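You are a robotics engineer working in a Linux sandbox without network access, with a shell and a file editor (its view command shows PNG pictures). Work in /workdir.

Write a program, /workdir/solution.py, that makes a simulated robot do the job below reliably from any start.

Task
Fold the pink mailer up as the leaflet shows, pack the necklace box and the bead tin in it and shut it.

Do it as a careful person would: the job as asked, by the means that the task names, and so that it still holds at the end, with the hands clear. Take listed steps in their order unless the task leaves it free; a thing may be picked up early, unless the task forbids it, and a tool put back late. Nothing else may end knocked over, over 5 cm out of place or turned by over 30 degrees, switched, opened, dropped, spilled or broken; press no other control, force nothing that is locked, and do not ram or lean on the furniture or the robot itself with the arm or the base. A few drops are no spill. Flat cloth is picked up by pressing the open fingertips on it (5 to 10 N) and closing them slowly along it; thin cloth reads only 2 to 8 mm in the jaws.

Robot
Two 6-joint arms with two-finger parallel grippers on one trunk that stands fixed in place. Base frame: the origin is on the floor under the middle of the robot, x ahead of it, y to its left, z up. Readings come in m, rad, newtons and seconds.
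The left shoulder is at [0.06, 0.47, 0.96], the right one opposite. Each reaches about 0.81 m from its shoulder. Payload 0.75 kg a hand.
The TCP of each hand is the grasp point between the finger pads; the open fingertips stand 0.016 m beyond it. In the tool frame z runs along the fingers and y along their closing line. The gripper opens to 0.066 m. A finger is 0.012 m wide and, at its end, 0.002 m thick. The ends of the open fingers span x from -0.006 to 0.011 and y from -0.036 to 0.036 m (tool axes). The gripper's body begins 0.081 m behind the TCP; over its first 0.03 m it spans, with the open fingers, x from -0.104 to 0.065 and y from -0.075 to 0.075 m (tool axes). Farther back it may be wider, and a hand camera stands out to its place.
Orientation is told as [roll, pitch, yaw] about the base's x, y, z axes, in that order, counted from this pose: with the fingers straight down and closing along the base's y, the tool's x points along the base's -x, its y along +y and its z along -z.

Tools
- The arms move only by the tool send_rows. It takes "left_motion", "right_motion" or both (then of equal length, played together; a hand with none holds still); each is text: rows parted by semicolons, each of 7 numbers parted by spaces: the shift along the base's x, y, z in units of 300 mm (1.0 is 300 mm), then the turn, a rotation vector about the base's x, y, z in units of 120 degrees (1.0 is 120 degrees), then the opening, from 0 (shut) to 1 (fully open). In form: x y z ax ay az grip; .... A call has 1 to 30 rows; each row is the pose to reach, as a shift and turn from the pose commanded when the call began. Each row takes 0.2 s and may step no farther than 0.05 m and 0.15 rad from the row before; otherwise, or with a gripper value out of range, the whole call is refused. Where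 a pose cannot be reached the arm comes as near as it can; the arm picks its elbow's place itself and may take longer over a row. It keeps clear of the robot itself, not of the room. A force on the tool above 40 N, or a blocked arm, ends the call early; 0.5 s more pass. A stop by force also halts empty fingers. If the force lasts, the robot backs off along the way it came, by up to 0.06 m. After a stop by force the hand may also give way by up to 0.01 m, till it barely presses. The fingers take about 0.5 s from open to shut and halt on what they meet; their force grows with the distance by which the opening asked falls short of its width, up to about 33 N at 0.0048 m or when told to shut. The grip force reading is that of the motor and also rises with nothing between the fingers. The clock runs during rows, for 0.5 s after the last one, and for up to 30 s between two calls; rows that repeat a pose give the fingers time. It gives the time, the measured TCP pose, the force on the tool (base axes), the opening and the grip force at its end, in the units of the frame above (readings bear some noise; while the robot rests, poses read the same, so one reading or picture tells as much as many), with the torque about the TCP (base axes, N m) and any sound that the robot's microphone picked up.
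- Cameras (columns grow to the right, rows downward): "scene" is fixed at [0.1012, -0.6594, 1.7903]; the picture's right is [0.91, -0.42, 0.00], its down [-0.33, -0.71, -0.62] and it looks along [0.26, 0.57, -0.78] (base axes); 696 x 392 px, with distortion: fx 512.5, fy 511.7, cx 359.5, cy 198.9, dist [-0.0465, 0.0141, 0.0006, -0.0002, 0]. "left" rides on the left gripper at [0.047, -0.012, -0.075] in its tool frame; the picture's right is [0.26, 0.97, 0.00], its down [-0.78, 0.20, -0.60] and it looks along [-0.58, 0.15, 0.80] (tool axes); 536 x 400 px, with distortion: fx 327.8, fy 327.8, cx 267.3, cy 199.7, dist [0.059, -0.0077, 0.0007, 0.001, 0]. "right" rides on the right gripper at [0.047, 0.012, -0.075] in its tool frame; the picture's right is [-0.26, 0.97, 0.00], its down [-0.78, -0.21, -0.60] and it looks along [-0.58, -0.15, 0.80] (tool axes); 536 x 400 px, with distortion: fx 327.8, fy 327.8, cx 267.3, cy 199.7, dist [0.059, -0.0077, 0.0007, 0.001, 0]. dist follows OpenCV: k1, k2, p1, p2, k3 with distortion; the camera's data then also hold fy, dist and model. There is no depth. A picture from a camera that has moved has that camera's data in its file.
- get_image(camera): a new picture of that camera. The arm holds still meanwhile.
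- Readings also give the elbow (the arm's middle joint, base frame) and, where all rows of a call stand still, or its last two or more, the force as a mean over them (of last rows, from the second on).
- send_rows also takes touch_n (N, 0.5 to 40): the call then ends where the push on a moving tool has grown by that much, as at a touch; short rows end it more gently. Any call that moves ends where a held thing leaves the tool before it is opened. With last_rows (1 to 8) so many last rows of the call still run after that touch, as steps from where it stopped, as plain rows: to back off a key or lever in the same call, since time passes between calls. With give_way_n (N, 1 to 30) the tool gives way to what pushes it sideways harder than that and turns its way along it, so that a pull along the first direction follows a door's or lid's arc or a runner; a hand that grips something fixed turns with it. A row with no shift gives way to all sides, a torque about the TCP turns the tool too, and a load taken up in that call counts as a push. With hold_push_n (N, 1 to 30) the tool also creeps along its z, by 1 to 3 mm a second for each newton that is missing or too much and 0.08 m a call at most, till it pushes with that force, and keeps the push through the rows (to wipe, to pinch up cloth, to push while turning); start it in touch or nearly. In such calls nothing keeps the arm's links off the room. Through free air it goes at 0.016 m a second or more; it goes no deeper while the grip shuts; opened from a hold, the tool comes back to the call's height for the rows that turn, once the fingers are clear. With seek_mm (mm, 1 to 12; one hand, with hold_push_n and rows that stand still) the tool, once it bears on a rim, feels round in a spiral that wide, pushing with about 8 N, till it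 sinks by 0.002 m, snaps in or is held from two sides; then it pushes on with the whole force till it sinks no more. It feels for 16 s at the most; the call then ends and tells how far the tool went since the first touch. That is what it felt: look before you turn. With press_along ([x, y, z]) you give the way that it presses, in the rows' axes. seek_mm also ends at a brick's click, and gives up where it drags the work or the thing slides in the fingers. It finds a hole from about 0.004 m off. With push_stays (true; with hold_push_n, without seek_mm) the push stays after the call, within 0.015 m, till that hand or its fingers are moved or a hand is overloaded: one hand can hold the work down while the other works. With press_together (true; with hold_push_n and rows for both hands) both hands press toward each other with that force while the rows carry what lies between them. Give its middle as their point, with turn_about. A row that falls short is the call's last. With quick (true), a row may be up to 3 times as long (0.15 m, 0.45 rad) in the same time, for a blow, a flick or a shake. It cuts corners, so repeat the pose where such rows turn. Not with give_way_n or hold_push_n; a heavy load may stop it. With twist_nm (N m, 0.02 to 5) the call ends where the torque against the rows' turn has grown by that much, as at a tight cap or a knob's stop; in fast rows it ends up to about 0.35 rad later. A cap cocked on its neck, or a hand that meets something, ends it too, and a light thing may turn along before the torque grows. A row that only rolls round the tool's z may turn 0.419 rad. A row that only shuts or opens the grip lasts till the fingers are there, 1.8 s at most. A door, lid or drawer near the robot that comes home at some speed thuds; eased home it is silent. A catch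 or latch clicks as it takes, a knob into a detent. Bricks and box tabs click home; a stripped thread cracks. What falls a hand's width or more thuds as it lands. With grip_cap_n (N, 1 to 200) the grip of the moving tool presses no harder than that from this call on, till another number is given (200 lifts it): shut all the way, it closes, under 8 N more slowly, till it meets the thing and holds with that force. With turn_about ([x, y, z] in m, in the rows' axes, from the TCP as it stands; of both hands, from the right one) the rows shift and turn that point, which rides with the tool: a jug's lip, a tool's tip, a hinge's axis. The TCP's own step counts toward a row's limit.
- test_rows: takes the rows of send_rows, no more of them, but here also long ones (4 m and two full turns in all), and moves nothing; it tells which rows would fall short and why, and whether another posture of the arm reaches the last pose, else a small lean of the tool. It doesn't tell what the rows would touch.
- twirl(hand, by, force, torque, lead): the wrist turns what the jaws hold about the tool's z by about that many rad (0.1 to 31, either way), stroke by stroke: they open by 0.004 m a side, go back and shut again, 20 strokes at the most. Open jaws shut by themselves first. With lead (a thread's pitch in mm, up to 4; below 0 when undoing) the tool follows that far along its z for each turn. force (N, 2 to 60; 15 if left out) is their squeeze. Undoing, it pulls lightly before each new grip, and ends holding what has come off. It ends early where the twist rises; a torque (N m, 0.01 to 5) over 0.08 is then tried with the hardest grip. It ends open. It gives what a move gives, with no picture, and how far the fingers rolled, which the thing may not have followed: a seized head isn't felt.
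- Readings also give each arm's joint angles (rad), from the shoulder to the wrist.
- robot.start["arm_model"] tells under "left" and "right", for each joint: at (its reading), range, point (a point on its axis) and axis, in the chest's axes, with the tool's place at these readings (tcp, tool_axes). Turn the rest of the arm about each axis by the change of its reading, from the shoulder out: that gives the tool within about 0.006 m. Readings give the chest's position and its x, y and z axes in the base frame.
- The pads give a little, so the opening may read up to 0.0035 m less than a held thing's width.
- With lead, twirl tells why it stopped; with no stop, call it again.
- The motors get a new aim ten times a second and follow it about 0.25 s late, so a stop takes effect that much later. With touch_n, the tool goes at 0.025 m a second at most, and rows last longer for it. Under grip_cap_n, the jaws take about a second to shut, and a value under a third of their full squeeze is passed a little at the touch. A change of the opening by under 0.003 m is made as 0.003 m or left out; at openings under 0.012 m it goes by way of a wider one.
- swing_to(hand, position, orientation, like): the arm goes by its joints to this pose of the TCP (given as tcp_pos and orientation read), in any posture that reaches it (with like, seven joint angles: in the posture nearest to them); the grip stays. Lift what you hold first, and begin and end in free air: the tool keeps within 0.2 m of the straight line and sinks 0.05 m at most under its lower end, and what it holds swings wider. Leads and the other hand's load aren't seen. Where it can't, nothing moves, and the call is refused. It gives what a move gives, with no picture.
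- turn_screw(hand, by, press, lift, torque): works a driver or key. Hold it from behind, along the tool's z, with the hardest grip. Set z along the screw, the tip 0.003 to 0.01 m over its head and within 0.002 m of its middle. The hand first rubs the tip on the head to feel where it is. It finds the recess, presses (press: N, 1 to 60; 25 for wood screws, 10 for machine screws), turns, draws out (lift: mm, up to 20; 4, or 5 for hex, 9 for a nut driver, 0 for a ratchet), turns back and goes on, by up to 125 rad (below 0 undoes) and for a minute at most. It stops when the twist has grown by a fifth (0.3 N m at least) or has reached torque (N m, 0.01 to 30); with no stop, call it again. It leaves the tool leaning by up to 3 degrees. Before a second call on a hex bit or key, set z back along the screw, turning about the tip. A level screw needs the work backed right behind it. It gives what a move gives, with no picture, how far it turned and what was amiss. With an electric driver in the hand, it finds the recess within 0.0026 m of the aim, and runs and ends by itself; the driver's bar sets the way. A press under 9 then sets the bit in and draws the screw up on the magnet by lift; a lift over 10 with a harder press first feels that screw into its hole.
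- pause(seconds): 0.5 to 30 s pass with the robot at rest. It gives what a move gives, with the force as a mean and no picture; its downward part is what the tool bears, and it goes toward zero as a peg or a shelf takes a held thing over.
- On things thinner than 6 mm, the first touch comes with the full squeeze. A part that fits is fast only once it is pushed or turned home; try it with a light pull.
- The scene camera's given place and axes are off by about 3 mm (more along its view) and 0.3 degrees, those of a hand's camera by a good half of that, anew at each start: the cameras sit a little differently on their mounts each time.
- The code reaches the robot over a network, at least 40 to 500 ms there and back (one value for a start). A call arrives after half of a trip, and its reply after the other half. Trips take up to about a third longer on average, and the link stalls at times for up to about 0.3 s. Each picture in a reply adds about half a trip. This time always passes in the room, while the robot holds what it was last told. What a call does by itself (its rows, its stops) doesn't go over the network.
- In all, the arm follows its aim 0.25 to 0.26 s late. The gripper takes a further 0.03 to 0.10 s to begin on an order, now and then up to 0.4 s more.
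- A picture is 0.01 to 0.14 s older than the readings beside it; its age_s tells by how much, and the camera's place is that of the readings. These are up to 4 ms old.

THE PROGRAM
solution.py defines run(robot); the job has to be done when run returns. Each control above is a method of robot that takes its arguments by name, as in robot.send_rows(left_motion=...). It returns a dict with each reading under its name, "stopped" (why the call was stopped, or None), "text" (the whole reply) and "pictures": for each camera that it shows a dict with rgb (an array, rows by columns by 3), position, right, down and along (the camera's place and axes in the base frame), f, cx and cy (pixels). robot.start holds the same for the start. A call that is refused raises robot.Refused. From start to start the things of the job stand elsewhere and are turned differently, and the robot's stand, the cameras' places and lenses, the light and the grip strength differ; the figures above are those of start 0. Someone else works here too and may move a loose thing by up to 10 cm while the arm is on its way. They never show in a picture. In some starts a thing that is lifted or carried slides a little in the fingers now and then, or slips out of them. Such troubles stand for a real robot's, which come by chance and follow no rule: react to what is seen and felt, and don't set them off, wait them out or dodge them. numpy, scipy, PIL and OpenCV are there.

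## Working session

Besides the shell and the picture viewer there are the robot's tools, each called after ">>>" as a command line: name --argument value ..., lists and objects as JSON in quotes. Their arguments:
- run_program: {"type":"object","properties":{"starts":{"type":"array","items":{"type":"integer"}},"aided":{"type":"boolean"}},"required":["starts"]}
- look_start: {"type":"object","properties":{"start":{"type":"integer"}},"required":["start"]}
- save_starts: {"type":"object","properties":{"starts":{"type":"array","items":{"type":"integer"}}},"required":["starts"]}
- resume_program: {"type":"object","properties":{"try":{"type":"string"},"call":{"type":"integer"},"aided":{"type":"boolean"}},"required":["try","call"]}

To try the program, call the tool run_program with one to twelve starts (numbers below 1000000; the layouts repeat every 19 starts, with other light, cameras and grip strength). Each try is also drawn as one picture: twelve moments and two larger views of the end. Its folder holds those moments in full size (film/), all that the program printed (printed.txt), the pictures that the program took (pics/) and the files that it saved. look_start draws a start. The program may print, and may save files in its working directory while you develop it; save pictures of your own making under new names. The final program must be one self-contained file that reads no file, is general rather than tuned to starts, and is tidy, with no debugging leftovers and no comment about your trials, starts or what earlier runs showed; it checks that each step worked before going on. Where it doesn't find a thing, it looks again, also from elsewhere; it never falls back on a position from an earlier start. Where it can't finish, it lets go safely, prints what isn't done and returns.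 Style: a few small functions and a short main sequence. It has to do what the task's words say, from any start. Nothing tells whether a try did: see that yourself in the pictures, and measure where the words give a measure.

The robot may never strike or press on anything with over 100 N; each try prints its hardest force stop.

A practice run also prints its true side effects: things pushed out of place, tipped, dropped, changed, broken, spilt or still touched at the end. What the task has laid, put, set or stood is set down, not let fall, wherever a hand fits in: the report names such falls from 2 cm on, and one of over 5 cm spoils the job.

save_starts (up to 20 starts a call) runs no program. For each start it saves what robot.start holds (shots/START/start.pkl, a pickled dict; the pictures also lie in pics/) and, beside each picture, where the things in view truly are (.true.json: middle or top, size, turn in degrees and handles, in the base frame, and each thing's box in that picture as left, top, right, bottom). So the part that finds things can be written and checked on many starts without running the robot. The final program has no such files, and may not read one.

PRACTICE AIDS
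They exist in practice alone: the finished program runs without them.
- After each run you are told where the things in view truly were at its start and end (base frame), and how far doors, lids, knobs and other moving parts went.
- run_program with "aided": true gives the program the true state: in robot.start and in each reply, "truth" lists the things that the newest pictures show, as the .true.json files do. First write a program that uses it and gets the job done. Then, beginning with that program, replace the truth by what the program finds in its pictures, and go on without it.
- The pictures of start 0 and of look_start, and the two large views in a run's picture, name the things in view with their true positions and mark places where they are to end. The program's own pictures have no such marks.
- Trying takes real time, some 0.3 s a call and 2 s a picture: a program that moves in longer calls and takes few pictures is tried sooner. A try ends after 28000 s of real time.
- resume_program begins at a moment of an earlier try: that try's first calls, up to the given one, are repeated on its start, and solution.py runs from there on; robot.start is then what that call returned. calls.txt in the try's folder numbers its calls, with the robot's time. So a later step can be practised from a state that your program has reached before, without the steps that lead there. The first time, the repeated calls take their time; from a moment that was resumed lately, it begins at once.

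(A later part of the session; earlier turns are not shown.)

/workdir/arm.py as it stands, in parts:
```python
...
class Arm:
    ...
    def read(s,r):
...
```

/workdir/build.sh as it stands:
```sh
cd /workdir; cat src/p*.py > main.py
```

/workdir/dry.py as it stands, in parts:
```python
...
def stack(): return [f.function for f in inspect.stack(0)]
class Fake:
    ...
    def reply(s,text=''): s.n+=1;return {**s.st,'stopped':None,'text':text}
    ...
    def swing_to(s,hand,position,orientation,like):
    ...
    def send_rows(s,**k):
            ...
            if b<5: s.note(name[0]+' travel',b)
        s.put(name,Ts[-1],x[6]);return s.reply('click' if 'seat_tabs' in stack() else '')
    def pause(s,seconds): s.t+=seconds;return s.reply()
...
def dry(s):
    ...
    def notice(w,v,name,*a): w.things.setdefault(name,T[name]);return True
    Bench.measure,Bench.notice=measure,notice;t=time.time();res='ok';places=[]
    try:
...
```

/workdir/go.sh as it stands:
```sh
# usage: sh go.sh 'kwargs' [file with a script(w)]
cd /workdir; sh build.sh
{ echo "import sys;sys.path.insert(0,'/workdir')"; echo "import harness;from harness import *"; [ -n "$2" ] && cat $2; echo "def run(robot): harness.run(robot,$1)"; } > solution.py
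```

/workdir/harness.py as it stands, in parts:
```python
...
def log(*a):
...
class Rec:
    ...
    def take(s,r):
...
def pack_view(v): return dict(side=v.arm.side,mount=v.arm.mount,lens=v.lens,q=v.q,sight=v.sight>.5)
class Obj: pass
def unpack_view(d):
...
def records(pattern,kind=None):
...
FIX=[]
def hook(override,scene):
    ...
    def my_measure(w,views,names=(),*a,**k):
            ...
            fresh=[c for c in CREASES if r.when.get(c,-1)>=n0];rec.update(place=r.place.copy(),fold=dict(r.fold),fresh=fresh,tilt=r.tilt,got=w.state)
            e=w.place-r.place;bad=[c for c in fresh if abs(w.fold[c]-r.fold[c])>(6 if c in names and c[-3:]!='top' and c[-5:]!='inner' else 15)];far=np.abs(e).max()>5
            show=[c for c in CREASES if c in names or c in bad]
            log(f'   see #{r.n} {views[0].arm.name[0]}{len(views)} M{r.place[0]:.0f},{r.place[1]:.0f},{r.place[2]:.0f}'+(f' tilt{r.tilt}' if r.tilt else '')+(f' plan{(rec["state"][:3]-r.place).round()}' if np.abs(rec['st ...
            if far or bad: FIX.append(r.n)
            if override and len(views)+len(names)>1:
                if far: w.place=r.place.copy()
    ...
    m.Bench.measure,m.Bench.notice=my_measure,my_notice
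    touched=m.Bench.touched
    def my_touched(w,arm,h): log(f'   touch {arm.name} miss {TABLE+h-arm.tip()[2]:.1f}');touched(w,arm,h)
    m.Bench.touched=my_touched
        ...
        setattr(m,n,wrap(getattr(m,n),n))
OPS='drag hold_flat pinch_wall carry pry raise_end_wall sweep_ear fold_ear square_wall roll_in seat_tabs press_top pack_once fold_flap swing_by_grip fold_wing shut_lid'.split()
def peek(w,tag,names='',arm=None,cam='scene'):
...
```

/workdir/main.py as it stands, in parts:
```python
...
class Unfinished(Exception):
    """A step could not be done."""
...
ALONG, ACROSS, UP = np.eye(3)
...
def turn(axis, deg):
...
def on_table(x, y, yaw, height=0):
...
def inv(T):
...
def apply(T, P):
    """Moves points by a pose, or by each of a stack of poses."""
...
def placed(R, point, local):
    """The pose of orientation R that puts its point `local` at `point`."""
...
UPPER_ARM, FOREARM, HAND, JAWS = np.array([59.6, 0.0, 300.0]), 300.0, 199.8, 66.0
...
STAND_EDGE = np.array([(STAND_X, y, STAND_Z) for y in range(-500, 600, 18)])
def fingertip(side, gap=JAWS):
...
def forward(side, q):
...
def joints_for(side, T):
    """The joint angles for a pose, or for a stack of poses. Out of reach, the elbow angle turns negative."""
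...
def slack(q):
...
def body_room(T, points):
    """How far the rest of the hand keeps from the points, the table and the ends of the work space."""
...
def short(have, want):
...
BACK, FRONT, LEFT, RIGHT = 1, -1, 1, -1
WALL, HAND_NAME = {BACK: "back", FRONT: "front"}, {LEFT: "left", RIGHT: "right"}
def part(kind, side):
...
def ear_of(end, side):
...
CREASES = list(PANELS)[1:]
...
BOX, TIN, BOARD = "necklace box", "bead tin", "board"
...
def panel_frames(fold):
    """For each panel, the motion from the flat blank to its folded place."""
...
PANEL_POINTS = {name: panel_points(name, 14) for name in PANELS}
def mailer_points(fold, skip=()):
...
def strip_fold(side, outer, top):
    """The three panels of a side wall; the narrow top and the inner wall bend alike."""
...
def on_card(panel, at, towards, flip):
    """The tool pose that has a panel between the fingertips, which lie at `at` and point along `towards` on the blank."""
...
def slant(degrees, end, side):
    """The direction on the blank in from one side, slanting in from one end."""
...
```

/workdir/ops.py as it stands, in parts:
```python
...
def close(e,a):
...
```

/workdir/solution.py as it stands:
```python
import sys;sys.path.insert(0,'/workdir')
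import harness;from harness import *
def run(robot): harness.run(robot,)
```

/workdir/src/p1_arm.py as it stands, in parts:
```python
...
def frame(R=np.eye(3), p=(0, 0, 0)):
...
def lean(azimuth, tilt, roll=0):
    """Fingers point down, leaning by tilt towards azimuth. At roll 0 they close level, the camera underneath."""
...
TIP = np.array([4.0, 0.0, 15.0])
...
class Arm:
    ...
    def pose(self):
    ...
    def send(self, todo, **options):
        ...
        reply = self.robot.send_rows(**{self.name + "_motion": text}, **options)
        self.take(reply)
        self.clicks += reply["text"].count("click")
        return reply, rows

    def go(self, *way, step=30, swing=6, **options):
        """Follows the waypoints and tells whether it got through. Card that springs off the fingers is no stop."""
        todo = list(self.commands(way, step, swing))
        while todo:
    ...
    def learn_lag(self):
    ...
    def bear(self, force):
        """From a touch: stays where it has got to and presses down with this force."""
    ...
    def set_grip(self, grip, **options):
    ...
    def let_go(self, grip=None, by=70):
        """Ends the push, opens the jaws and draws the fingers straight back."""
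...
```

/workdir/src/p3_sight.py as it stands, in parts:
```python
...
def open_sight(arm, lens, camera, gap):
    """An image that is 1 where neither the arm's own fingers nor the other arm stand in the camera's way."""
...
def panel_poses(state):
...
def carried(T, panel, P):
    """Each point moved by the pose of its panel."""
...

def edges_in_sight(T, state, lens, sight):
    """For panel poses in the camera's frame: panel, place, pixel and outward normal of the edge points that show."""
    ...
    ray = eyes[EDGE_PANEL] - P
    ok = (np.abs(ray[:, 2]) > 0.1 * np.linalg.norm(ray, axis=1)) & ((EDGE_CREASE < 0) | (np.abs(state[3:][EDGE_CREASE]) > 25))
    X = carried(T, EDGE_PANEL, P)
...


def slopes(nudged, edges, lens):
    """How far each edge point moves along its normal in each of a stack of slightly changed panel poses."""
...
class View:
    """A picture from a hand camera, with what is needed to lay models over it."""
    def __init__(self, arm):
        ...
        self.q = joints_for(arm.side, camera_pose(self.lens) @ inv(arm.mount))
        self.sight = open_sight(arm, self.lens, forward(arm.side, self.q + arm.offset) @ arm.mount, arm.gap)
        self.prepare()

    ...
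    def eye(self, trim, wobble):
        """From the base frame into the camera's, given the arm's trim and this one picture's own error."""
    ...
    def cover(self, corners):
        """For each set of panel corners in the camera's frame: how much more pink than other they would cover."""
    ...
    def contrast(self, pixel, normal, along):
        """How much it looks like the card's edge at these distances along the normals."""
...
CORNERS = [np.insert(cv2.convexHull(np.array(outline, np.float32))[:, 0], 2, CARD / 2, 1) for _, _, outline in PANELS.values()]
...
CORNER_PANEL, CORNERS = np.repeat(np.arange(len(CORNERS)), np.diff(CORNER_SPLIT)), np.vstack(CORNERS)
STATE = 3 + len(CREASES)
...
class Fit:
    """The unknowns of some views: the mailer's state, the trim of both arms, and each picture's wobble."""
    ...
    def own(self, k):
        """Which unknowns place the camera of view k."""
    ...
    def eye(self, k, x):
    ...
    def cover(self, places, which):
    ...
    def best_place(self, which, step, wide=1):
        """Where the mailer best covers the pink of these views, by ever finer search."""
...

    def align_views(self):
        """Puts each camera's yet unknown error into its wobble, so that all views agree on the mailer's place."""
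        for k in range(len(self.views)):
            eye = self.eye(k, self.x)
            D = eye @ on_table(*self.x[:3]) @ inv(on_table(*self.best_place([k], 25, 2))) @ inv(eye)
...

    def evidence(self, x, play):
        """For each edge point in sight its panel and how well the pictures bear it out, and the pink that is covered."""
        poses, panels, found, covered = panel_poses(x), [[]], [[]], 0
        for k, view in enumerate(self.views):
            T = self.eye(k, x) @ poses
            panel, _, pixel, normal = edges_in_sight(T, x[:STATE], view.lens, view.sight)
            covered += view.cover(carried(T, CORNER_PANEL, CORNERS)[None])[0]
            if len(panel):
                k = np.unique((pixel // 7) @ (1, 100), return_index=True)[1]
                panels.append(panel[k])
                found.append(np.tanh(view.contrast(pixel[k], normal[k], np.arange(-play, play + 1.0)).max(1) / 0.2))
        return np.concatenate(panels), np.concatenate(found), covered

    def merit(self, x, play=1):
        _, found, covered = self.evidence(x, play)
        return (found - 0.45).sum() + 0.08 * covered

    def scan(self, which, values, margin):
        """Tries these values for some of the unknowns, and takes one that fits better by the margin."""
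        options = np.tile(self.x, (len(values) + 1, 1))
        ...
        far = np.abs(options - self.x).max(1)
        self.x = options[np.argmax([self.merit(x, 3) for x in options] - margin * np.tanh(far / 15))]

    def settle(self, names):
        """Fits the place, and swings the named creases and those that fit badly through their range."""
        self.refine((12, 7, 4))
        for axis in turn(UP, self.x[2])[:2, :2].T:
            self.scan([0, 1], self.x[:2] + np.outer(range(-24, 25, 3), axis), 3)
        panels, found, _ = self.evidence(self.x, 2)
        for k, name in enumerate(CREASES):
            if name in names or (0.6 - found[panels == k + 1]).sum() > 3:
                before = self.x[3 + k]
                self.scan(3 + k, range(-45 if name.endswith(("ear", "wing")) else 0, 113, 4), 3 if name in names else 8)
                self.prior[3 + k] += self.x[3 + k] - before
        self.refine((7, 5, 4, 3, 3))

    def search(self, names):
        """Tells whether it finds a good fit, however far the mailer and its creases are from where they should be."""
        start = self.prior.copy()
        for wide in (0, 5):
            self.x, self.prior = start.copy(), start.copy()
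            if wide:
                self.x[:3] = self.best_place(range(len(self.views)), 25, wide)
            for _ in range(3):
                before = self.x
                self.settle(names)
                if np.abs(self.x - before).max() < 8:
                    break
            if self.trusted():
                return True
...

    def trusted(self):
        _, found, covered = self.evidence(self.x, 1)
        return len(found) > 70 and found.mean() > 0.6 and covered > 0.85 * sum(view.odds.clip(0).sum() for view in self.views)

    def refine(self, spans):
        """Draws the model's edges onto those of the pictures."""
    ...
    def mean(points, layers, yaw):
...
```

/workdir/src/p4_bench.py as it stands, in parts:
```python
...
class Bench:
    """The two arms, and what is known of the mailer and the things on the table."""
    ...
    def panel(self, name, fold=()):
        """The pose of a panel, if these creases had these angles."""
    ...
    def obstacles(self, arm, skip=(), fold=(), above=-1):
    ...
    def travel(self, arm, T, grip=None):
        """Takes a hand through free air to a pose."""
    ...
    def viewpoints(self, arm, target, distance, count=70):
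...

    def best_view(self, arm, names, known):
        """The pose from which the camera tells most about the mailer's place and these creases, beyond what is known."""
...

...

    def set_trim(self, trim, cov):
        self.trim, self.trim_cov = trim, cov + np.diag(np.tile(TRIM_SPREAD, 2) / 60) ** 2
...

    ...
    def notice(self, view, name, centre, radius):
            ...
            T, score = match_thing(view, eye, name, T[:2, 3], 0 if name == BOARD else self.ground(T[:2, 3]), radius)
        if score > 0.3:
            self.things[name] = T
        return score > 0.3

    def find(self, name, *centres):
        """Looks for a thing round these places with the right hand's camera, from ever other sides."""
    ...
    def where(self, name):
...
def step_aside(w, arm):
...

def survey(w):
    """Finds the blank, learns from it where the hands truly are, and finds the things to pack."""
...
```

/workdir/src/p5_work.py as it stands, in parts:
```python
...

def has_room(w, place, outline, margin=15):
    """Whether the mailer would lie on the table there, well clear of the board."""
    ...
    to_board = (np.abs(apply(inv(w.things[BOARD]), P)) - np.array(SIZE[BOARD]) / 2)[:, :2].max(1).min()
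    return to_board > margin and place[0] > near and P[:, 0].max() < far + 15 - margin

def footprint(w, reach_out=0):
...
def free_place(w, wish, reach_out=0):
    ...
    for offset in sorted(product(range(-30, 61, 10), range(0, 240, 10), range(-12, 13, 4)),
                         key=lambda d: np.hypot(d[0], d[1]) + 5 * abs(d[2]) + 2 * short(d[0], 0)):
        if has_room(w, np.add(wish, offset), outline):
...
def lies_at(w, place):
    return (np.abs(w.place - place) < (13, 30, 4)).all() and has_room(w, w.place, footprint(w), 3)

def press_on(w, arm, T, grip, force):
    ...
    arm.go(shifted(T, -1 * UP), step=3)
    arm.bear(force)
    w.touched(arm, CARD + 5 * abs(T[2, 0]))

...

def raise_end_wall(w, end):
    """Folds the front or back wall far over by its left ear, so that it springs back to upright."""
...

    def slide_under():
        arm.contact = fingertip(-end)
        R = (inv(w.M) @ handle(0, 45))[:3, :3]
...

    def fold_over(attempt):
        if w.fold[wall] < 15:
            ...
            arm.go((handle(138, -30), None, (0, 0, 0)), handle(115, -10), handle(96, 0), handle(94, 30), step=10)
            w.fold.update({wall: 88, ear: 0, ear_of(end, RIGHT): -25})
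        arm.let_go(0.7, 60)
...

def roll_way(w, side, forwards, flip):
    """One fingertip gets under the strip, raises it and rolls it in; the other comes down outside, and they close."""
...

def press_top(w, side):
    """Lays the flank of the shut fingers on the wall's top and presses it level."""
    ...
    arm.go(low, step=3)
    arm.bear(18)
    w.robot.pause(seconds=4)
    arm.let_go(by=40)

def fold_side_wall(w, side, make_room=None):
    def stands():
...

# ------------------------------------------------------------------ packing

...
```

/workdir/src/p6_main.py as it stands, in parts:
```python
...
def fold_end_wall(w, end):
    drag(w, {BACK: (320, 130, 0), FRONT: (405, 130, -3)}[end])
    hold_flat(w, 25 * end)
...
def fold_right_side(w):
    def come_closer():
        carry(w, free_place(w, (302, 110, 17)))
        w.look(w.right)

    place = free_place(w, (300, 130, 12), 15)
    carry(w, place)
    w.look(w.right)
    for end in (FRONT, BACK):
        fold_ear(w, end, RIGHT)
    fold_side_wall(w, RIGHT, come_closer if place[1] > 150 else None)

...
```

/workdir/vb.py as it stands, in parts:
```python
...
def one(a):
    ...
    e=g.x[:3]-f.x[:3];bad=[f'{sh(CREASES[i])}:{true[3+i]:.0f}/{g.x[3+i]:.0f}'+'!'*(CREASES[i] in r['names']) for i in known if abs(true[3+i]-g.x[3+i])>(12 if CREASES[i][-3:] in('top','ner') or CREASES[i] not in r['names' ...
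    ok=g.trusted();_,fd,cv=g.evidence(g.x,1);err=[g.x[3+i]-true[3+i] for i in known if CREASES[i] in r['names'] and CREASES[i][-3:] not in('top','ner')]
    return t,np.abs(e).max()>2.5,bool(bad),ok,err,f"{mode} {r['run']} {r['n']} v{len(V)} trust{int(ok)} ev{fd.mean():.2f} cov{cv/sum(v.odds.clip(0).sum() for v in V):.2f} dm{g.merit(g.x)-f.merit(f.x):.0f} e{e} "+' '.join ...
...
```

```bash
cd /workdir && python3 - <<'EOF'
p='src/p3_sight.py';s=open(p).read()
a=s.index("    def settle(");b=s.index("    def trusted(")
s=s[:a]+'''    def settle(self, names):
        """Fits the place, and swings the named creases through their range."""
        self.refine((12, 7, 4))
        for axis in turn(UP, self.x[2])[:2, :2].T:
            self.scan([0, 1], self.x[:2] + np.outer(range(-24, 25, 3), axis))
        for k, name in enumerate(CREASES, 3):
            if name in names:
                self.scan(k, range(-44 if name.endswith(("ear", "wing")) else 0, 113, 4))
        self.refine((7, 5, 4, 3, 3))

    def search(self, names):
        """Tells whether it finds a good fit, however far the mailer and the named creases are from where they should be."""
        for far in (False, True):
            self.x = self.prior.copy()
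            if far:
                self.x[:3] = self.best_place(range(len(self.views)), 25, 5)
            for _ in range(3):
                before = self.x
                self.settle(names)
                if np.abs(self.x - before).max() < 8:
                    break
            if self.trusted():
                return True
        return False

'''+s[b:]
s=s.replace('''    def scan(self, which, values, margin):
        """Tries these values for some of the unknowns, and takes one that fits better by the margin."""''','''    def scan(self, which, values):
        """Tries these values for some of the unknowns, and takes one that fits clearly better."""''').replace("- margin * np.tanh(far / 15))]","- 3 * np.tanh(far / 15))]")
a=s.index("    def evidence(");b=s.index("    def scan(")
s=s[:a]+'''    def evidence(self, x, play):
        """How well the pictures bear out each edge point in sight, and how much pink the model covers."""
        poses, found, covered = panel_poses(x), [[]], 0
        for k, view in enumerate(self.views):
            T = self.eye(k, x) @ poses
            _, _, pixel, normal = edges_in_sight(T, x[:STATE], view.lens, view.sight)
            covered += view.cover(carried(T, CORNER_PANEL, CORNERS)[None])[0]
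            if len(pixel):
                apart = np.unique((pixel // 7) @ (1, 100), return_index=True)[1]
                found.append(np.tanh(view.contrast(pixel[apart], normal[apart], np.arange(-play, play + 1.0)).max(1) / 0.2))
        return np.concatenate(found), covered

    def merit(self, x):
        found, covered = self.evidence(x, 3)
        return (found - 0.45).sum() + 0.08 * covered

'''+s[b:]
s=s.replace("self.merit(x, 3)","self.merit(x)").replace("_, found, covered = self.evidence(self.x, 1)","found, covered = self.evidence(self.x, 1)")
s=s.replace("def edges_in_sight(T, state, lens, sight):","def edges_in_sight(T, state, lens, sight, grazing=0.1):").replace("> 0.1 * np.linalg.norm(ray, axis=1))","> grazing * np.linalg.norm(ray, axis=1))")
s=s.replace('''    def align_views(self):
        """Puts each camera's yet unknown error into its wobble, so that all views agree on the mailer's place."""
''','''    def align_views(self):
        """Puts each camera's yet unknown error into its wobble, so that all views agree on the mailer's place."""
        self.x[:3] = self.best_place(range(len(self.views)), 25, 5)
''')
open(p,'w').write(s)

p='src/p4_bench.py';s=open(p).read()
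a=s.index("    def best_view(");b=s.index("    def set_trim(")
s=s[:a]+'''    def best_view(self, arm, names, seen):
        """The pose from which the camera tells most about the mailer's place and these creases, beyond what was seen."""
        def tells(camera):
            edges = edges_in_sight(inv(camera) @ poses, state, lens, open_sight(arm, lens, camera, JAWS), 0.3)
            J = slopes(inv(camera) @ nudged, edges, lens)
            return J.T @ J * 100

        state, lens, poses = self.state, self.lens[arm.name], panel_poses(self.state)
        wanted = [0, 1, 2] + [3 + CREASES.index(name) for name in names]
        nudged = np.array([panel_poses(state + 0.1 * np.eye(len(state))[k]) for k in wanted])
        middles = [apply(self.panel(name), PANEL_POINTS[name].mean(0)) for name in ["base", *names]]
        known, options = sum((tells(view.camera) for view in seen), np.eye(len(wanted))), []
        for distance in (260, 340) if len(seen) < 2 else (320, 400):
            for T, effort in zip(*self.viewpoints(arm, np.mean(middles, 0), distance)):
                camera = T @ arm.mount
                alike = sum(short(np.linalg.norm(camera[:3, 3] - view.camera[:3, 3]), 130) for view in seen)
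                options.append((np.log(np.diag(inv(known + tells(camera)))).mean() + 0.12 * effort + alike / 100, T))
        if not options:
            raise Unfinished(f"the {arm.name} hand cannot get a view of the mailer")
        return min(options, key=lambda option: option[0])[1]

    def look(self, arm, *names, views=2):
        """Measures the mailer's place and creases, above all the named ones, from as many sides as it takes."""
        seen = []
        for count in range(1, 7):
            self.travel(arm, self.best_view(arm, names, seen), 1)
            seen.append(View(arm))
            if count >= views and self.measure(seen[-3:], names if count < 4 else CREASES):
                return
        raise Unfinished("the mailer is not seen clearly")

    def fit(self, views, names=()):
        spread = np.r_[60, 60, 20, [20 if name in names else 3 if any(self.fold.values()) else 0.1 for name in CREASES]]
        return Fit(views, self.state, spread, self.trim, self.trim_cov)

    def measure(self, views, names):
        """Tells whether the views make the mailer's state sure. A surprise has to be borne out by one more."""
        fit, before = self.fit(views, names), self.state
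        if not fit.search(names):
            return False
        self.adopt(fit)
        return (np.abs(self.state - before) < np.r_[30, 30, 10, [18] * len(CREASES)]).all()

    def calibrate(self, views):
        """Fits the flat blank while the arms' trims are still unknown, and tells whether that worked."""
        fit = self.fit(views)
        fit.align_views()
        fit.refine((20, 14, 10, 7, 5, 4, 3, 3))
        if fit.trusted():
            self.adopt(fit)
        return fit.trusted()

    def adopt(self, fit):
        self.place, self.fold = fit.x[:3], dict(zip(CREASES, fit.x[3:]))
        self.set_trim(fit.x[STATE:STATE + 18], fit.cov[STATE:STATE + 18, STATE:STATE + 18])

'''+s[b:]
open(p,'w').write(s)
p='src/p3_sight.py';s=open(p).read()
s=s.replace('''        self.sight = open_sight(arm, self.lens, forward(arm.side, self.q + arm.offset) @ arm.mount, arm.gap)
''','''        self.camera = forward(arm.side, self.q + arm.offset) @ arm.mount
        self.sight = open_sight(arm, self.lens, self.camera, arm.gap)
''')
open(p,'w').write(s)
EOF
sh build.sh; sed -i 's/g=Bench.fit(w,V,r\[.names.\]);t=/g=Bench.fit(w,V,r["names"]);g.search(r["names"]);t=/; s/_,fd,cv=g.evidence/fd,cv=g.evidence/' vb.py; sed -i 's/g=Bench.fit(w,V,r\[.names.\])/g=Bench.fit(w,V,r["names"]);g.search(r["names"])/' ovb.py;  time python3 vb.py '0[56][1-9]' jit far | grep -v "start13 4[3-9]\|start13 50\|start8 4"
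cat > t8.py <<'EOF'
from harness import *
for r in records('0[56]','mailer'):
    if not r['k'].get('rough'): continue
    V=[unpack_view(d) for d in r['views']];w=Obj();w.state=r['state'];w.trim=r['trim'];w.trim_cov=r['trim_cov'];w.fold=dict(zip(CREASES,w.state[3:]));f=Bench.fit(w,V);f.align_views();f.refine((20,14,10,7,5,4,3,3));fd,cv=f.evidence(f.x,1)
    print(r['run'],len(V),f.trusted(),len(fd),fd.mean().round(2),(cv/sum(v.odds.clip(0).sum() for v in V)).round(2),f.x[:3]-r['place'],[np.linalg.norm(f.x[f.own(k)[9:12]]).round(1) for k in range(len(V))])
EOF
python3 t8.py
```

```text
jit 059_start2 264 v2 trust1 ev0.77 cov0.99 dm33 e[ 0.9 -0.5 -0. ] front:92/104!
jit 059_start2 280 v1 trust1 ev0.79 cov0.99 dm0 e[ 0.2  0.1 -0. ] Lfe:11/25!
jit 061_start13 413 v2 trust1 ev0.81 cov0.99 dm5 e[-0.1  0.1  0.1] Lt:79/93!
jit 061_start8 204 v2 trust1 ev0.78 cov0.96 dm-19 e[-1.3  0.1  0.4] Rfe:-11/-25!
jit 061_start8 218 v1 trust1 ev0.75 cov0.97 dm-1 e[-0.3 -0.8  0.1] Lfe:21/29!
== jit 84 time 0.8 place wrong 0 (trusted 0 ) crease wrong 13 untrusted 0 angle err med 0.6 p90 2.5
far 057_start2 87 v2 trust1 ev0.69 cov0.99 dm-40 e[-3.4  0.5  1.5] 
far 059_start2 264 v2 trust1 ev0.77 cov0.99 dm32 e[ 0.8 -0.4 -0. ] front:92/104!
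far 059_start2 280 v1 trust1 ev0.79 cov0.99 dm0 e[0.3 0.2 0. ] Lfe:11/25!
far 061_start8 204 v2 trust1 ev0.78 cov0.96 dm-19 e[-1.4  0.1  0.4] Rfe:-11/-25!
far 061_start8 218 v1 trust1 ev0.70 cov0.94 dm-12 e[-0.1 -0.9  0.1] Lfe:21/9!
== far 84 time 1.5 place wrong 7 (trusted 1 ) crease wrong 12 untrusted 6 angle err med 0.7 p90 13.5
057_start2 1 True 154 0.9 0.98 [-5.1 -2.9 -1. ] [np.float64(0.0)]
057_start2 10 True 1380 0.93 0.96 [0.3 0.4 0.4] [np.float64(0.3), np.float64(0.4), np.float64(0.2), np.float64(0.6), np.float64(0.1), np.float64(0.4), np.float64(0.3), np.float64(0.2), np.float64(0.4), np.float64(0.4)]
061_start1 1 True 190 0.94 0.97 [ 1.2  6.8 -0.8] [np.float64(0.0)]
061_start1 10 True 1342 0.95 0.97 [-1.3  5.8  0.4] [np.float64(0.4), np.float64(0.3), np.float64(0.1), np.float64(0.3), np.float64(0.2), np.float64(0.1), np.float64(0.2), np.float64(0.2), np.float64(0.1), np.float64(0.2)]
061_start13 1 True 173 0.92 0.98 [-4.2 -7.9  0.5] [np.float64(0.0)]
061_start13 10 True 1357 0.95 0.98 [0.5 2.  0.4] [np.float64(0.1), np.float64(0.5), np.float64(0.1), np.float64(0.3), np.float64(0.1), np.float64(0.3), np.float64(0.4), np.float64(0.1), np.float64(0.6), np.float64(0.3)]
061_start8 1 True 133 0.94 0.96 [-0.8  0.1  1.7] [np.float64(0.0)]
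061_start8 10 True 1422 0.92 0.97 [-3.7  2.3 -0.2] [np.float64(0.1), np.float64(0.4), np.float64(0.2), np.float64(0.3), np.float64(0.4), np.float64(0.3), np.float64(0.3), np.float64(0.2), np.float64(0.3), np.float64(0.3)]
real	1m49.849s
user	3m30.859s
sys	0m0.910s
```

```bash
cd /workdir && tail -12 runs/061_start1/dev.txt | cut -c1-250; python3 calls.py 061_start13 160 166; cat > t8.py <<'EOF'
from main import *
np.set_printoptions(precision=1,suppress=True,linewidth=220)
for x,y,yaw in((403,130,-3),(399,301,-3),(420,130,-3),(410,130,1),(420,250,-6)):
  for sl in(35,25):
    M=on_table(x,y,yaw);end=-1;ear='left_front_ear'
    h=lambda a,b:on_card(M@panel_frames({'front':a,ear:b})[ear],(102*end,126),slant(sl,end,LEFT),-end)
    R=(inv(M)@h(0,45))[:3,:3]
    T=np.array([M@placed(R,(98*end,v,z),fingertip(-end)) for v,z in((168,30),(163,4),(138,4))]+[h(*a) for a in((0,45),(25,30),(50,17),(75,3),(100,-8),(120,-15),(138,-30),(156,-56))])
    print(x,y,yaw,sl,body_room(T,STAND_EDGE),slack(joints_for(1,T)).round(2)*10)
EOF
python3 t8.py
```

```text
   touch left miss -0.0
   see #190 l1 M398,248,0 plan[ 3.  5. -3.] e[-0.1  4.6 -0. ]  
hold_flat #190 t400 -25
   touch right miss -0.1
   see #200 l1 M396,247,0 plan[ 2.  6. -0.] e[0.1 4.5 0.1]  
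raise_end_wall #200 t413 -1
pry #200 t413 left left_front_ear (-80, 152)
   see #219 l1 M395,245,0 plan[1. 6. 0.] e[-2.2  3.7  0.6] Lfe:23(21) 
   !! 221 ["left hand out of reach, approached as far as the arm can: row 3 (row 3: the arm would meet the robot's body; short by 0.017 m and 0.052 rad)"]
   !! 223 ["left hand out of reach, approached as far as the arm can: row 4 (row 4: the arm would meet the robot's body; short by 0.018 m and 0.052 rad)"]
== end FAIL the front wall: the left hand cannot get to its work #223 t471 real532
   peek end #224 M[395. 245.   0.] tilt0 back:80? Lfe:23 Lbe:3 Rbe:-11
160 l 1 [-14.3   3.2  34.1] [-14.3   3.2  34.1] 0.0 [-1.6, 2.0, 3.4] 
161 l 1 [-12.    4.7  35.6] [-12.    4.7  35.6] 0.0 [-2.1, -1.1, -6.3] 
162 l 1 [-12.    2.6  35.9] [-12.    2.6  35.9] 0.0 [5.5, -2.2, 0.0] 
163 l 1 [-14.2   4.2   9.2] [-14.2   4.2   9.2] 0.0 [2.7, -0.1, 3.1] 
164 l 4 [-14.7   2.7   5. ] [-14.7   2.7   5. ] 0.0 [-3.1, 0.1, 1.1] stopped in row 4 (left hand): the force on the tool passed its limit at 40 N (the readings are from after the stop); the commanded pose is now the measured one
165 l 4 [-14.4   2.4   4.9] [-14.4   2.4   4.9] 0.0 [2.4, -0.7, 10.4] 
166 l 14 [77.2 40.9  4.7] [77.  40.9  4.7] 0.2 [-10.7, 0.7, 7.7] 
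403 130 -3 35 [14.6  7.5  3.8 -0.2 29.2 28.8  8.9 13.  23.4 44.7 83.2] [1.8 1.9 0.6 0.6 3.7 5.1 6.1 6.5 6.1 6.5 2.5]
403 130 -3 25 [ 25.5  25.2  23.8  22.6  22.8   9.  -15.7 -12.1   0.5  33.7  76.7] [2.7 2.9 3.2 3.1 4.8 6.  5.3 5.4 5.5 6.5 4. ]
399 301 -3 35 [13.   2.4  3.7 -0.3 27.6 28.8  8.9 13.  23.4 44.7 83.2] [2.7 2.8 2.3 2.3 4.4 6.1 6.3 6.2 5.9 6.3 5.6]
399 301 -3 25 [ 24.   23.8  20.8  16.7  22.8   9.  -15.7 -12.1   0.5  33.7  71.8] [3.7 3.8 3.3 3.3 5.7 5.7 5.  5.1 5.2 6.2 7.2]
420 130 -3 35 [27.4 15.2 12.9  8.5 29.2 28.8  8.9 13.  23.4 44.7 83.2] [2.4 2.4 1.2 1.1 4.3 5.7 6.5 6.3 5.9 6.2 2.3]
420 130 -3 25 [ 41.1  30.4  30.4  26.4  22.8   9.  -15.7 -12.1   0.5  33.7  83.5] [3.3 3.5 3.7 3.6 5.4 5.8 5.2 5.3 5.4 6.2 3.7]
410 130 1 35 [ 9.9 -1.  -0.6 -5.  27.  28.8  8.9 13.  23.4 44.7 83.2] [ 0.5  0.1 -1.  -1.1  3.4  4.7  5.6  6.6  6.3  6.7  2.1]
410 130 1 25 [ 18.6  19.9  20.3  18.9  22.8   9.  -15.7 -12.1   0.5  33.7  75.4] [2.4 2.7 2.7 2.6 4.4 5.7 5.4 5.5 5.7 6.7 3.7]
420 250 -6 35 [36.8 22.6 20.2 16.2 29.2 28.8  8.9 13.  23.4 44.7 83.2] [3.  3.2 2.9 2.8 4.9 6.6 6.1 5.9 5.6 5.9 4.6]
420 250 -6 25 [ 50.5  30.4  30.4  26.4  22.8   9.  -15.7 -12.1   0.5  33.7  83.5] [4.2 4.2 3.9 3.8 6.3 5.5 4.9 4.9 5.  5.9 6.1]
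```

```bash
cd /workdir && python3 - <<'EOF'
p='src/p1_arm.py';s=open(p).read()
s=s.replace('''        self.take(reply)
        self.clicks += reply["text"].count("click")
        return reply, rows
''','''        self.take(reply)
        self.clicks += reply["text"].count("click")
        return reply, rows

    def wait(self, seconds):
        self.clicks += self.robot.pause(seconds=seconds)["text"].count("click")
''')
open(p,'w').write(s)

p='src/p5_work.py';s=open(p).read()
import re
s=re.sub(r"w\.robot\.pause\(seconds=(\d+)\)",r"arm.wait(\1)",s)
a=s.index("def raise_end_wall(");b=s.index("    def fold_over(")
s=s[:a]+'''def grip_from_under(w, arm, name, edge, handle, flip):
    """Pries a flat panel up, slides the lower fingertip under its edge and closes the jaws at the handle pose."""
    def way(swivel):
        R = turn(UP, swivel) @ (inv(w.M) @ handle())[:3, :3]
        return [w.M @ placed(R, (edge[0], edge[1] + side * v, z), fingertip(flip)) for v, z in ((14, 30), (10, 4), (-14, 4))]

    side = np.sign(edge[1])
    outside, near, under = way(*easiest(arm, way, product((0, -9, 9, -18, 18)), w.obstacles(arm, [name], above=5), JAWS,
                                        lambda swivel: abs(swivel) / 6))
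    arm.contact = fingertip(flip)
    w.travel(arm, outside, 1)
    arm.reach(near)
    arm.go(under, step=5)
    arm.contact = TIP
    arm.go((handle(), 0.15), step=4)


def raise_end_wall(w, end):
    """Folds the front or back wall far over by its left ear, so that it springs back to upright."""
    def handle(wall_angle=0, ear_angle=45):
        return on_card(w.panel(ear, {wall: wall_angle, ear: ear_angle}), (102 * end, 126), slant(35, end, LEFT), -end)

'''+s[b:]
s=s.replace("            slide_under()\n","            grip_from_under(w, arm, ear, (98 * end, 152), handle, -end)\n")
s=s.replace("ear_of(end, RIGHT): -25})","ear_of(end, RIGHT): -12})")
s=s.replace('''"""Pries a flat panel up, slides the lower''','''"""Slides the lower''').replace("under its edge and closes","under a lifted edge and closes")

a=s.index("def roll_way(");b=s.index("def press_top(")
s=s[:a]+'''def raise_side(w, side):
    """Takes the flat strip of a side wall by its edge and swings it up, as far as the arm reaches."""
    def handle(outer_angle, bend, degrees, flip):
        return on_card(w.panel(inner, strip_fold(side, outer_angle, bend / 2)), (0, 211 * side), slant(degrees, FRONT, side), flip)

    def way(peak, first_bend, *grasp):
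        return [handle(angle, np.interp(angle, (0, 55), (first_bend, 6)), *grasp) for angle in np.linspace(0, peak, 7)]

    arm, (outer, top, inner) = w.arm[side], strip_fold(side, 0, 0)
    repeat("a side wall is not lifted", lambda: edge_height(w, inner, (0, 229 * side)) > 12,
           lambda _: pry(w, arm, inner, (0, 229 * side), strip_fold(side, 12, 20)), 5)
    option = easiest(arm, way, product((85, 74, 64), (45, 55), (0, 12, 24, 36), (1, -1)), w.obstacles(arm, [outer, top, inner], above=5),
                     dislike=lambda peak, first_bend, degrees, flip: (first_bend + degrees / 2 - peak) / 4)
    grip_from_under(w, arm, inner, (0, 229 * side), lambda: way(*option)[0], option[-1])
    arm.set_grip(0)
    if arm.gap > 1:
        poses = way(*option)
        arm.go(*poses[1:], step=10)
        arm.wait(7)
        arm.go(poses[-2], poses[-3], step=10)
        w.fold.update(strip_fold(side, 0.6 * option[0], 10))
    arm.let_go(0.7, 60)
    w.look(arm, outer, top, inner, views=1)


def roll_way(w, side, forwards, flip):
    """One fingertip pushes the strip upright and rolls it in; the other comes down outside, and they close."""
    def behind(outer, top):
        return apply(panel_frames(strip_fold(side, outer, top))[part("inner", side)], (0, 210 * side, 0))[1:] * (side, 1)

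    # each key: v and z of the inner fingertip, tilt, share of the lean towards the lid, gap
    keys = [(245, 60, 38, 0, 0), (205, 48, 38, 0, 0)]
    keys += [(*behind(outer, top), *rest) for outer, top, *rest in (
        (20, 25, 38, 0.15, 0), (45, 25, 32, 0.4, 15), (68, 27, 25, 0.65, 40), (88, 32, 16, 1, 66), (90, 42, 10, 1, 66),
        (90, 50, 8, 1, 60), (90, 58, 5, 1, 55), (90, 66, 2, 1, 48), (90, 72, 0, 1, 41))]
    keys += [(101 - gap, z, 0, 1, gap) for gap, z in ((38, 22), (34, 12), (26, 10), (18, 9), (11, 9))]
    return [(w.M @ placed(astride(side, tilt, share * forwards, flip), (0, v * side, z), fingertip(-flip, gap)), gap / JAWS)
            for v, z, tilt, share, gap in keys]


def roll_in(w, side):
    """Rolls the raised strip in over the ears, and slides down it with a light pinch to draw its tabs into their slots."""
    arm, strip = w.arm[side], strip_fold(side, 90, 90)
    arm.contact = TIP
    points = w.obstacles(arm, [*strip, ear_of(BACK, side), ear_of(FRONT, side)], above=70)
    forwards, flip = easiest(arm, lambda *option: roll_way(w, side, *option), product((24, 28, 34, 40), (1, -1)), points, 30)
    way = roll_way(w, side, forwards, flip)
    w.travel(arm, *way[0])
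    arm.go(*way[1:5], step=8)
    arm.learn_lag()
    arm.go(*way[5:7], step=8)
    arm.learn_lag()
    arm.go(*way[7:11], step=4)
    arm.go(*way[11:], (way[-1][0], 0), step=3)
    high, low = [w.M @ placed(astride(side, 0, forwards, flip), (0, 95 * side, z), TIP) for z in (42, 8)]
    arm.set_grip(0.3)
    arm.reach(high, within=2)
    arm.set_grip(0, grip_cap_n=11)
    arm.go(low, step=3)
    arm.let_go(0.45, 95)
    w.fold.update(strip)
    w.look(arm, *strip)


'''+s[b:]
a=s.index("def fold_side_wall(");b=s.index("# ------------------------------------------------------------------ packing")
s=s[:a]+'''def fold_side_wall(w, side, once_raised=lambda: None):
    arm, (outer, top, inner), name = w.arm[side], strip_fold(side, 0, 0), HAND_NAME[side]
    arm.clicks = 0
    repeat(f"the {name} wall is not raised", lambda: w.fold[outer] > 28, lambda _: raise_side(w, side))
    once_raised()
    repeat(f"the {name} wall is not rolled in", lambda: arm.clicks or w.fold[outer] > 80 and w.fold[top] + w.fold[inner] > 160,
           lambda _: roll_in(w, side), 3)
    press_top(w, side, 18)
    repeat(f"the {name} wall's tabs have not clicked", lambda: arm.clicks, lambda attempt: press_top(w, side, 22 + 3 * attempt), 3)


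'''+s[b:]
s=s.replace("def press_top(w, side):","def press_top(w, side, force):").replace("    arm.bear(18)\n    arm.wait(4)","    arm.bear(force)\n    arm.wait(4)")
s=s.replace("def has_room(w, place, outline, margin=15):","def has_room(w, place, outline, margin=20):").replace("P[:, 0].max() < far + 15 - margin","P[:, 0].max() < far + 20 - margin")
s=s.replace("has_room(w, w.place, footprint(w), 3)","has_room(w, w.place, footprint(w), 6)")
open(p,'w').write(s)

p='src/p4_bench.py';s=open(p).read()
a=s.index("def survey(w):")
s=s[:a]+'''def views_all_round(w):
    """Pictures of the blank from both hands, in postures that differ widely."""
    views = []
    for arm in (w.left, w.right):
        step_aside(w, arm.other) if views else None
        for azimuth, tilt, roll in ((0, 5, 0), (-90, 30, 90), (-90, 30, -90), (-90, 35, 0), (-30, 25, 180)):
            T = w.viewpoints(arm, apply(w.M, (30, 60 * arm.side, 0)), 290, None)[0]
            wish = lean(azimuth * arm.side, tilt, roll)
            w.travel(arm, T[np.einsum("nij,ij->n", T[:, :3, :3], wish).argmax()], 1)
            views.append(View(arm))
    return views


def survey(w):
    """Finds the blank, learns from it where the hands truly are, and finds the board with the things to pack."""
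    for x, y in ((330, 220), (360, 150), (360, 300), (400, 220)):
        w.right.swing_to(frame(lean(40, 10), (310, -200, 1030)))
        w.left.swing_to(frame(lean(0, -15), (x, y, 1030)))
        if w.calibrate([View(w.left)]) and w.calibrate(views_all_round(w)):
            break
    else:
        raise Unfinished("the blank is not to be seen")
    reach = apply(w.M, mailer_points(w.fold))[:, 0]
    w.table_span = reach.min() + 15, reach.max() + 10
    w.find(BOARD, (380, -200), (450, -50), (350, -350))
    w.find(BOARD, w.where(BOARD))
'''
s=s.replace("        step_aside(w, arm.other) if views else None\n","        if views:\n            step_aside(w, arm.other)\n")
s=s.replace("score > 0.3:","score > 0.38:").replace("return score > 0.3","return score > 0.38")
open(p,'w').write(s)

p='src/p6_main.py';s=open(p).read()
s=s.replace("FRONT: (405, 130, -3)","FRONT: (415, 130, -3)")
s=s.replace('''    def come_closer():
        carry(w, free_place(w, (302, 110, 17)))
        w.look(w.right)

    place = free_place(w, (300, 130, 12), 15)
    carry(w, place)
''','''    def come_closer():
        if w.place[1] > 150:
            carry(w, free_place(w, (302, 110, 17)))
            w.look(w.right)

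    carry(w, free_place(w, (300, 130, 12), 15))
''').replace("come_closer if place[1] > 150 else None)","come_closer)")
open(p,'w').write(s)

p='harness.py';s=open(p).read()
s=s.replace("far=np.abs(e).max()>5","far=np.abs(e).max()>10").replace("if override and len(views)+len(names)>1:","if override and out:").replace("getattr(w,'note',''))\n            if far","'' if out else 'AGAIN')\n            if far")
s=s.replace("if far or bad: FIX","if out and (far or bad): FIX")
s=s.replace("    touched=m.Bench.touched\n","""    cal=m.Bench.calibrate
    def my_cal(w,views):
        r=w.robot;rec=dict(kind='calib',n=r.n,state=w.state,trim=w.trim,trim_cov=w.trim_cov,views=[pack_view(v) for v in views],place=r.place);pickle.dump(rec,vf);vf.flush()
        out=cal(w,views);log(f'   calib #{r.n} {out} M{r.place} e{w.place-r.place if r.place is not None else w.place}');return out
    m.Bench.calibrate=my_cal
    touched=m.Bench.touched
""").replace("roll_in seat_tabs","raise_side roll_in")
open(p,'w').write(s)
p='dry.py';s=open(p).read()
s=s.replace("Bench.measure,Bench.notice=measure,notice;","Bench.measure,Bench.calibrate,Bench.notice=measure,measure,notice;").replace("'seat_tabs' in stack()","'roll_in' in stack()")
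open(p,'w').write(s)
EOF
sh build.sh; (V=1 python3 dry.py 13 > v/d13.txt 2>&1 &) ; V=1 python3 dry.py 8; sleep 5; cat v/d13.txt
```

```text
   hold_flat right (105, 30) cost 0+0 slack 0.43 body 41 stand 41 finger 307
   pry left (1,) cost 0+0 slack 0.52 body 82 stand 82 finger 249
   grip_from_under left (-9,) cost 4+2 slack 0.19 body 20 stand 20 finger 185
   hold_flat right (105, 30) cost 0+0 slack 0.38 body 38 stand 41 finger 45
   pry left (1,) cost 0+0 slack 0.39 body 35 stand 82 finger 118
   grip_from_under left (-9,) cost 2+2 slack 0.25 body 23 stand 23 finger 118
   pry left (1,) cost 0+0 slack 0.58 body 26 stand 82 finger 39
   raise_side left (74, 45, 0, 1) cost 5+-7 slack 0.59 body 29 stand 49 finger 41
   grip_from_under left (0,) cost 0+0 slack 0.56 body 42 stand 42 finger 29
   roll_in left (24, 1) cost 30+0 slack 0.15 body 8 stand 60 finger 47
   press_top left (-15, 15, -1) cost 1+0 slack 0.36 body 30 stand 86 finger 67
   repeat left (-5, 24, 1) cost 9+70 slack 0.20 body 13 stand 69 finger 18
   pry right (-1,) cost 0+0 slack 0.41 body 26 stand 82 finger 34
   raise_side right (64, 45, 0, -1) cost 5+-5 slack 0.48 body 30 stand 49 finger 44
   grip_from_under right (0,) cost 0+0 slack 0.46 body 25 stand 42 finger 9
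   roll_in right (28, -1) cost 19+0 slack 0.33 body 15 stand 25 finger 44
   press_top right (-15, 15, -1) cost 7+0 slack 0.30 body 8 stand 50 finger 66
   pack_once right (180, 0, 14, 180) cost 15+1 slack 0.20 body 14 stand 18 finger 5
   pack_once right (180, 0, 14, 180) cost 15+1 slack 0.20 body 14 stand 18 finger 5
   pack_once right (60, 20, 20, 180) cost 36+1 slack 0.10 body 10 stand 10 finger 1
   pack_once right (60, 20, 20, 180) cost 36+1 slack 0.10 body 10 stand 10 finger 1
   repeat right (-5, 50, -1) cost 3+2 slack 0.49 body 20 stand 30 finger 4
   swing_by_grip left (0, -1) cost 15+0 slack 0.43 body 48 stand 48 finger 53
   swing_by_grip left (195, 55, 1) cost 45+0 slack 0.21 body 33 stand 66 finger -1
   repeat left (75, 180) cost 1+-25 slack 0.41 body 19 stand 19 finger 24
   repeat left (-25, 16, -1) cost 25+1 slack 0.64 body 3 stand 11 finger 14
   swing_by_grip right (195, 55, -1) cost 20+0 slack 0.37 body 33 stand 110 finger -1
   repeat right (65, 0) cost 1+-22 slack 0.24 body 38 stand 77 finger 22
   repeat left (-1,) cost 138+0 slack 0.26 body -13 stand -13 finger 19
8 ok 496 t1339 cpu63 [339, 154, 0] [416, 173, -3] [416, 173, -3] [302, 110, 17] [320, 85, 22]
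    l slack q5 raise_end_wall/grip_from_under/travel -0.0; l body carry -6.07; l body fold_side_wall/carry -6.02; l body  -1.61; l travel pinch_wall/travel 2.86; l body shut_lid -2.79;
   hold_flat right (75, 30) cost 0+0 slack 0.30 body 41 stand 41 finger 143
   pry left (1,) cost 0+0 slack 0.52 body 82 stand 82 finger 256
   grip_from_under left (0,) cost 0+0 slack 0.29 body 23 stand 23 finger 181
   hold_flat right (75, 36) cost 84+0 slack -0.01 body 31 stand 31 finger 52
   pry left (1,) cost 0+0 slack 0.59 body 35 stand 82 finger 118
   grip_from_under left (0,) cost 1+0 slack 0.51 body 23 stand 23 finger 113
   pry left (1,) cost 0+0 slack 0.52 body 26 stand 33 finger 39
   raise_side left (74, 45, 0, 1) cost 3+-7 slack 0.36 body 29 stand 29 finger 41
   grip_from_under left (0,) cost 0+0 slack 0.32 body 28 stand 28 finger 29
   roll_in left (24, 1) cost 37+0 slack 0.05 body 8 stand 27 finger 47
   press_top left (-15, 15, -1) cost 0+0 slack 0.59 body 30 stand 88 finger 67
   repeat left (-5, 16, 1) cost 59+26 slack 0.28 body -2 stand 81 finger 27
   pry right (1,) cost 13+0 slack 0.09 body 46 stand 47 finger 31
   raise_side right (64, 55, 12, 1) cost 9+-1 slack 0.18 body 39 stand 39 finger 48
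   grip_from_under right (-9,) cost 5+2 slack 0.18 body 29 stand 29 finger 18
   roll_in right (34, -1) cost 23+0 slack 0.15 body 21 stand 21 finger 39
   press_top right (-15, 0, 1) cost 4+0 slack 0.19 body 19 stand 44 finger 63
   pack_once right (0, 0, 26, 0) cost 59+1 slack 0.07 body -2 stand 34 finger 5
   pack_once right (0, 0, 26, 0) cost 59+1 slack 0.07 body -2 stand 34 finger 5
   pack_once right (150, 40, 32, 0) cost 160+2 slack 0.04 body -10 stand 27 finger 1
   pack_once right (150, 40, 32, 0) cost 160+2 slack 0.04 body -10 stand 27 finger 1
   repeat right (-5, 50, -1) cost 3+2 slack 0.38 body 20 stand 29 finger 4
   swing_by_grip left (0, -1) cost 16+0 slack 0.36 body 47 stand 47 finger 53
   swing_by_grip left (195, 55, 1) cost 46+0 slack 0.20 body 33 stand 65 finger -1
   repeat left (75, 180) cost 1+-25 slack 0.37 body 19 stand 19 finger 24
   repeat left (-25, 16, -1) cost 25+1 slack 0.55 body 3 stand 11 finger 14
   swing_by_grip right (175, 55, -1) cost 19+0 slack 0.17 body 29 stand 101 finger -1
   repeat right (65, 0) cost 11+-22 slack 0.11 body 38 stand 77 finger 22
   repeat left (-1,) cost 139+0 slack 0.29 body -13 stand -13 finger 19
13 ok 531 t1440 cpu64 [322, 271, 0] [481, 315, -4] [481, 315, -4] [302, 180, 17] [320, 135, 22]
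    r slack q1 hold_flat/press_on -0.03; l body raise_end_wall 3.1; l body raise_end_wall/look/travel 3.1; l travel raise_end_wall/look/travel 3.1; l body fold_ear/travel -10.14; l travel fold_ear/travel -10.14; l body fold_ear -4.19; l slack q4 square_wall/travel -0.03; l slack q4 square_wall -0.05; l slack q4 fold_side_wall/raise_side/pry -0.0; l travel pinch_wall/travel -2.22; r slack q1  -0.02; r slack q2 fold_ear/sweep_ear -0.23; r slack q5 fold_ear/travel -0.2; r travel fold_ear/travel 2.02; r slack q2 fold_ear -0.23; r slack q5 fold_ear -0.1; r slack q1 fold_ear -0.04; r slack q2 fold_side_wall/raise_side/pry -0.12; l body fold_side_wall/carry 1.08; l body carry 3.01; l slack q4 shut_lid/travel -0.0; l body shut_lid -4.89;
```

```bash
cd /workdir && python3 - <<'EOF'
p='src/p5_work.py';s=open(p).read()
s=s.replace("margin=20):","margin=15):").replace("far + 20 - margin","far + 15 - margin").replace("footprint(w), 6)","footprint(w), 4)")
s=s.replace("key=lambda d: np.hypot(d[0], d[1]) + 5 * abs(d[2]) + 2 * short(d[0], 0)):","key=lambda d: np.abs(d) @ (1, 1, 5) + 2 * short(d[0], 0)):")
open(p,'w').write(s)
p='src/p6_main.py';s=open(p).read()
s=s.replace("FRONT: (415, 130, -3)","FRONT: (410, 130, -3)")
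open(p,'w').write(s)
EOF
sh build.sh; (python3 dry.py 13 11 1 > v/d13.txt 2>&1 &) ; python3 dry.py 12 17 2; sleep 8; cat v/d13.txt
```

```text
12 ok 513 t1384 cpu54 [319, 206, 0] [409, 182, -6] [409, 182, -6] [302, 130, 17] [320, 85, 22]
    l body carry -5.63; l body fold_side_wall/carry -5.25; l body  -1.62; l travel pinch_wall/travel 2.89; l body shut_lid -2.83;
17 ok 502 t1332 cpu53 [322, 191, 0] [407, 210, -3] [407, 210, -3] [302, 110, 17] [320, 85, 22]
    l travel pinch_wall/travel -1.53; l body fold_side_wall/carry 2.71; l body carry 3.77; l slack q4 shut_lid/travel -0.0; l body shut_lid -2.8;
2 ok 495 t1306 cpu49 [314, 174, 0] [406, 135, -3] [406, 135, -3] [302, 110, 17] [320, 85, 22]
    l slack q5 raise_end_wall/grip_from_under/travel -0.0; l body raise_end_wall/grip_from_under 3.26; l body raise_end_wall 3.26; l body carry -6.06; l body fold_side_wall/carry -6.01; l body  -1.63; l travel pinch_wall/travel 2.88; l body shut_lid -2.81;
13 ok 520 t1386 cpu57 [310, 258, 0] [412, 310, -4] [412, 310, -4] [302, 170, 17] [320, 125, 22]
    l slack q4 fold_ear/sweep_ear/look -0.0; l slack q4 fold_ear/travel -0.0; l slack q4 square_wall -0.03; l slack q4 fold_side_wall/roll_in -0.05; l travel pinch_wall/travel -1.44; r slack q2 fold_ear/sweep_ear -0.23; r slack q5 fold_ear/travel -0.2; r travel fold_ear/travel 2.0; r slack q2 fold_ear -0.24; r slack q5 fold_ear -0.1; r slack q1 fold_ear -0.04; r slack q2 fold_side_wall/raise_side/pry -0.12; l body fold_side_wall/carry -0.53; r slack q4 fold_side_wall/press_top/travel -0.0; l body carry 0.2; r body pack/pack_once -5.15; l slack q4 shut_lid/travel -0.0; l body shut_lid -4.49;
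11 ok 500 t1325 cpu52 [323, 203, 0] [406, 172, -4] [406, 172, -4] [312, 120, 17] [320, 85, 22]
    l slack q5 fold_side_wall/press_top/travel -0.0; l body carry -1.82; l body fold_side_wall/carry -1.83; l body  -1.62; l travel pinch_wall/travel 2.9; l body shut_lid -2.79;
1 ok 521 t1378 cpu50 [303, 158, -4] [409, 232, -3] [409, 232, -3] [302, 140, 17] [320, 85, 22]
    l body drag 0.82; l slack q5 raise_end_wall/grip_from_under/travel -0.0; l body raise_end_wall/grip_from_under 2.08; l body raise_end_wall 2.08; l travel pinch_wall/travel -1.46; r body fold_ear/sweep_ear -9.06; l body fold_side_wall/carry 1.21; l body carry 1.98; r travel pack/pack_once/travel -1.03; r body pack/pack_once 2.43; l body shut_lid -2.77;
```

```bash
cd /workdir && sh go.sh ''
```

```text
(no output)
```

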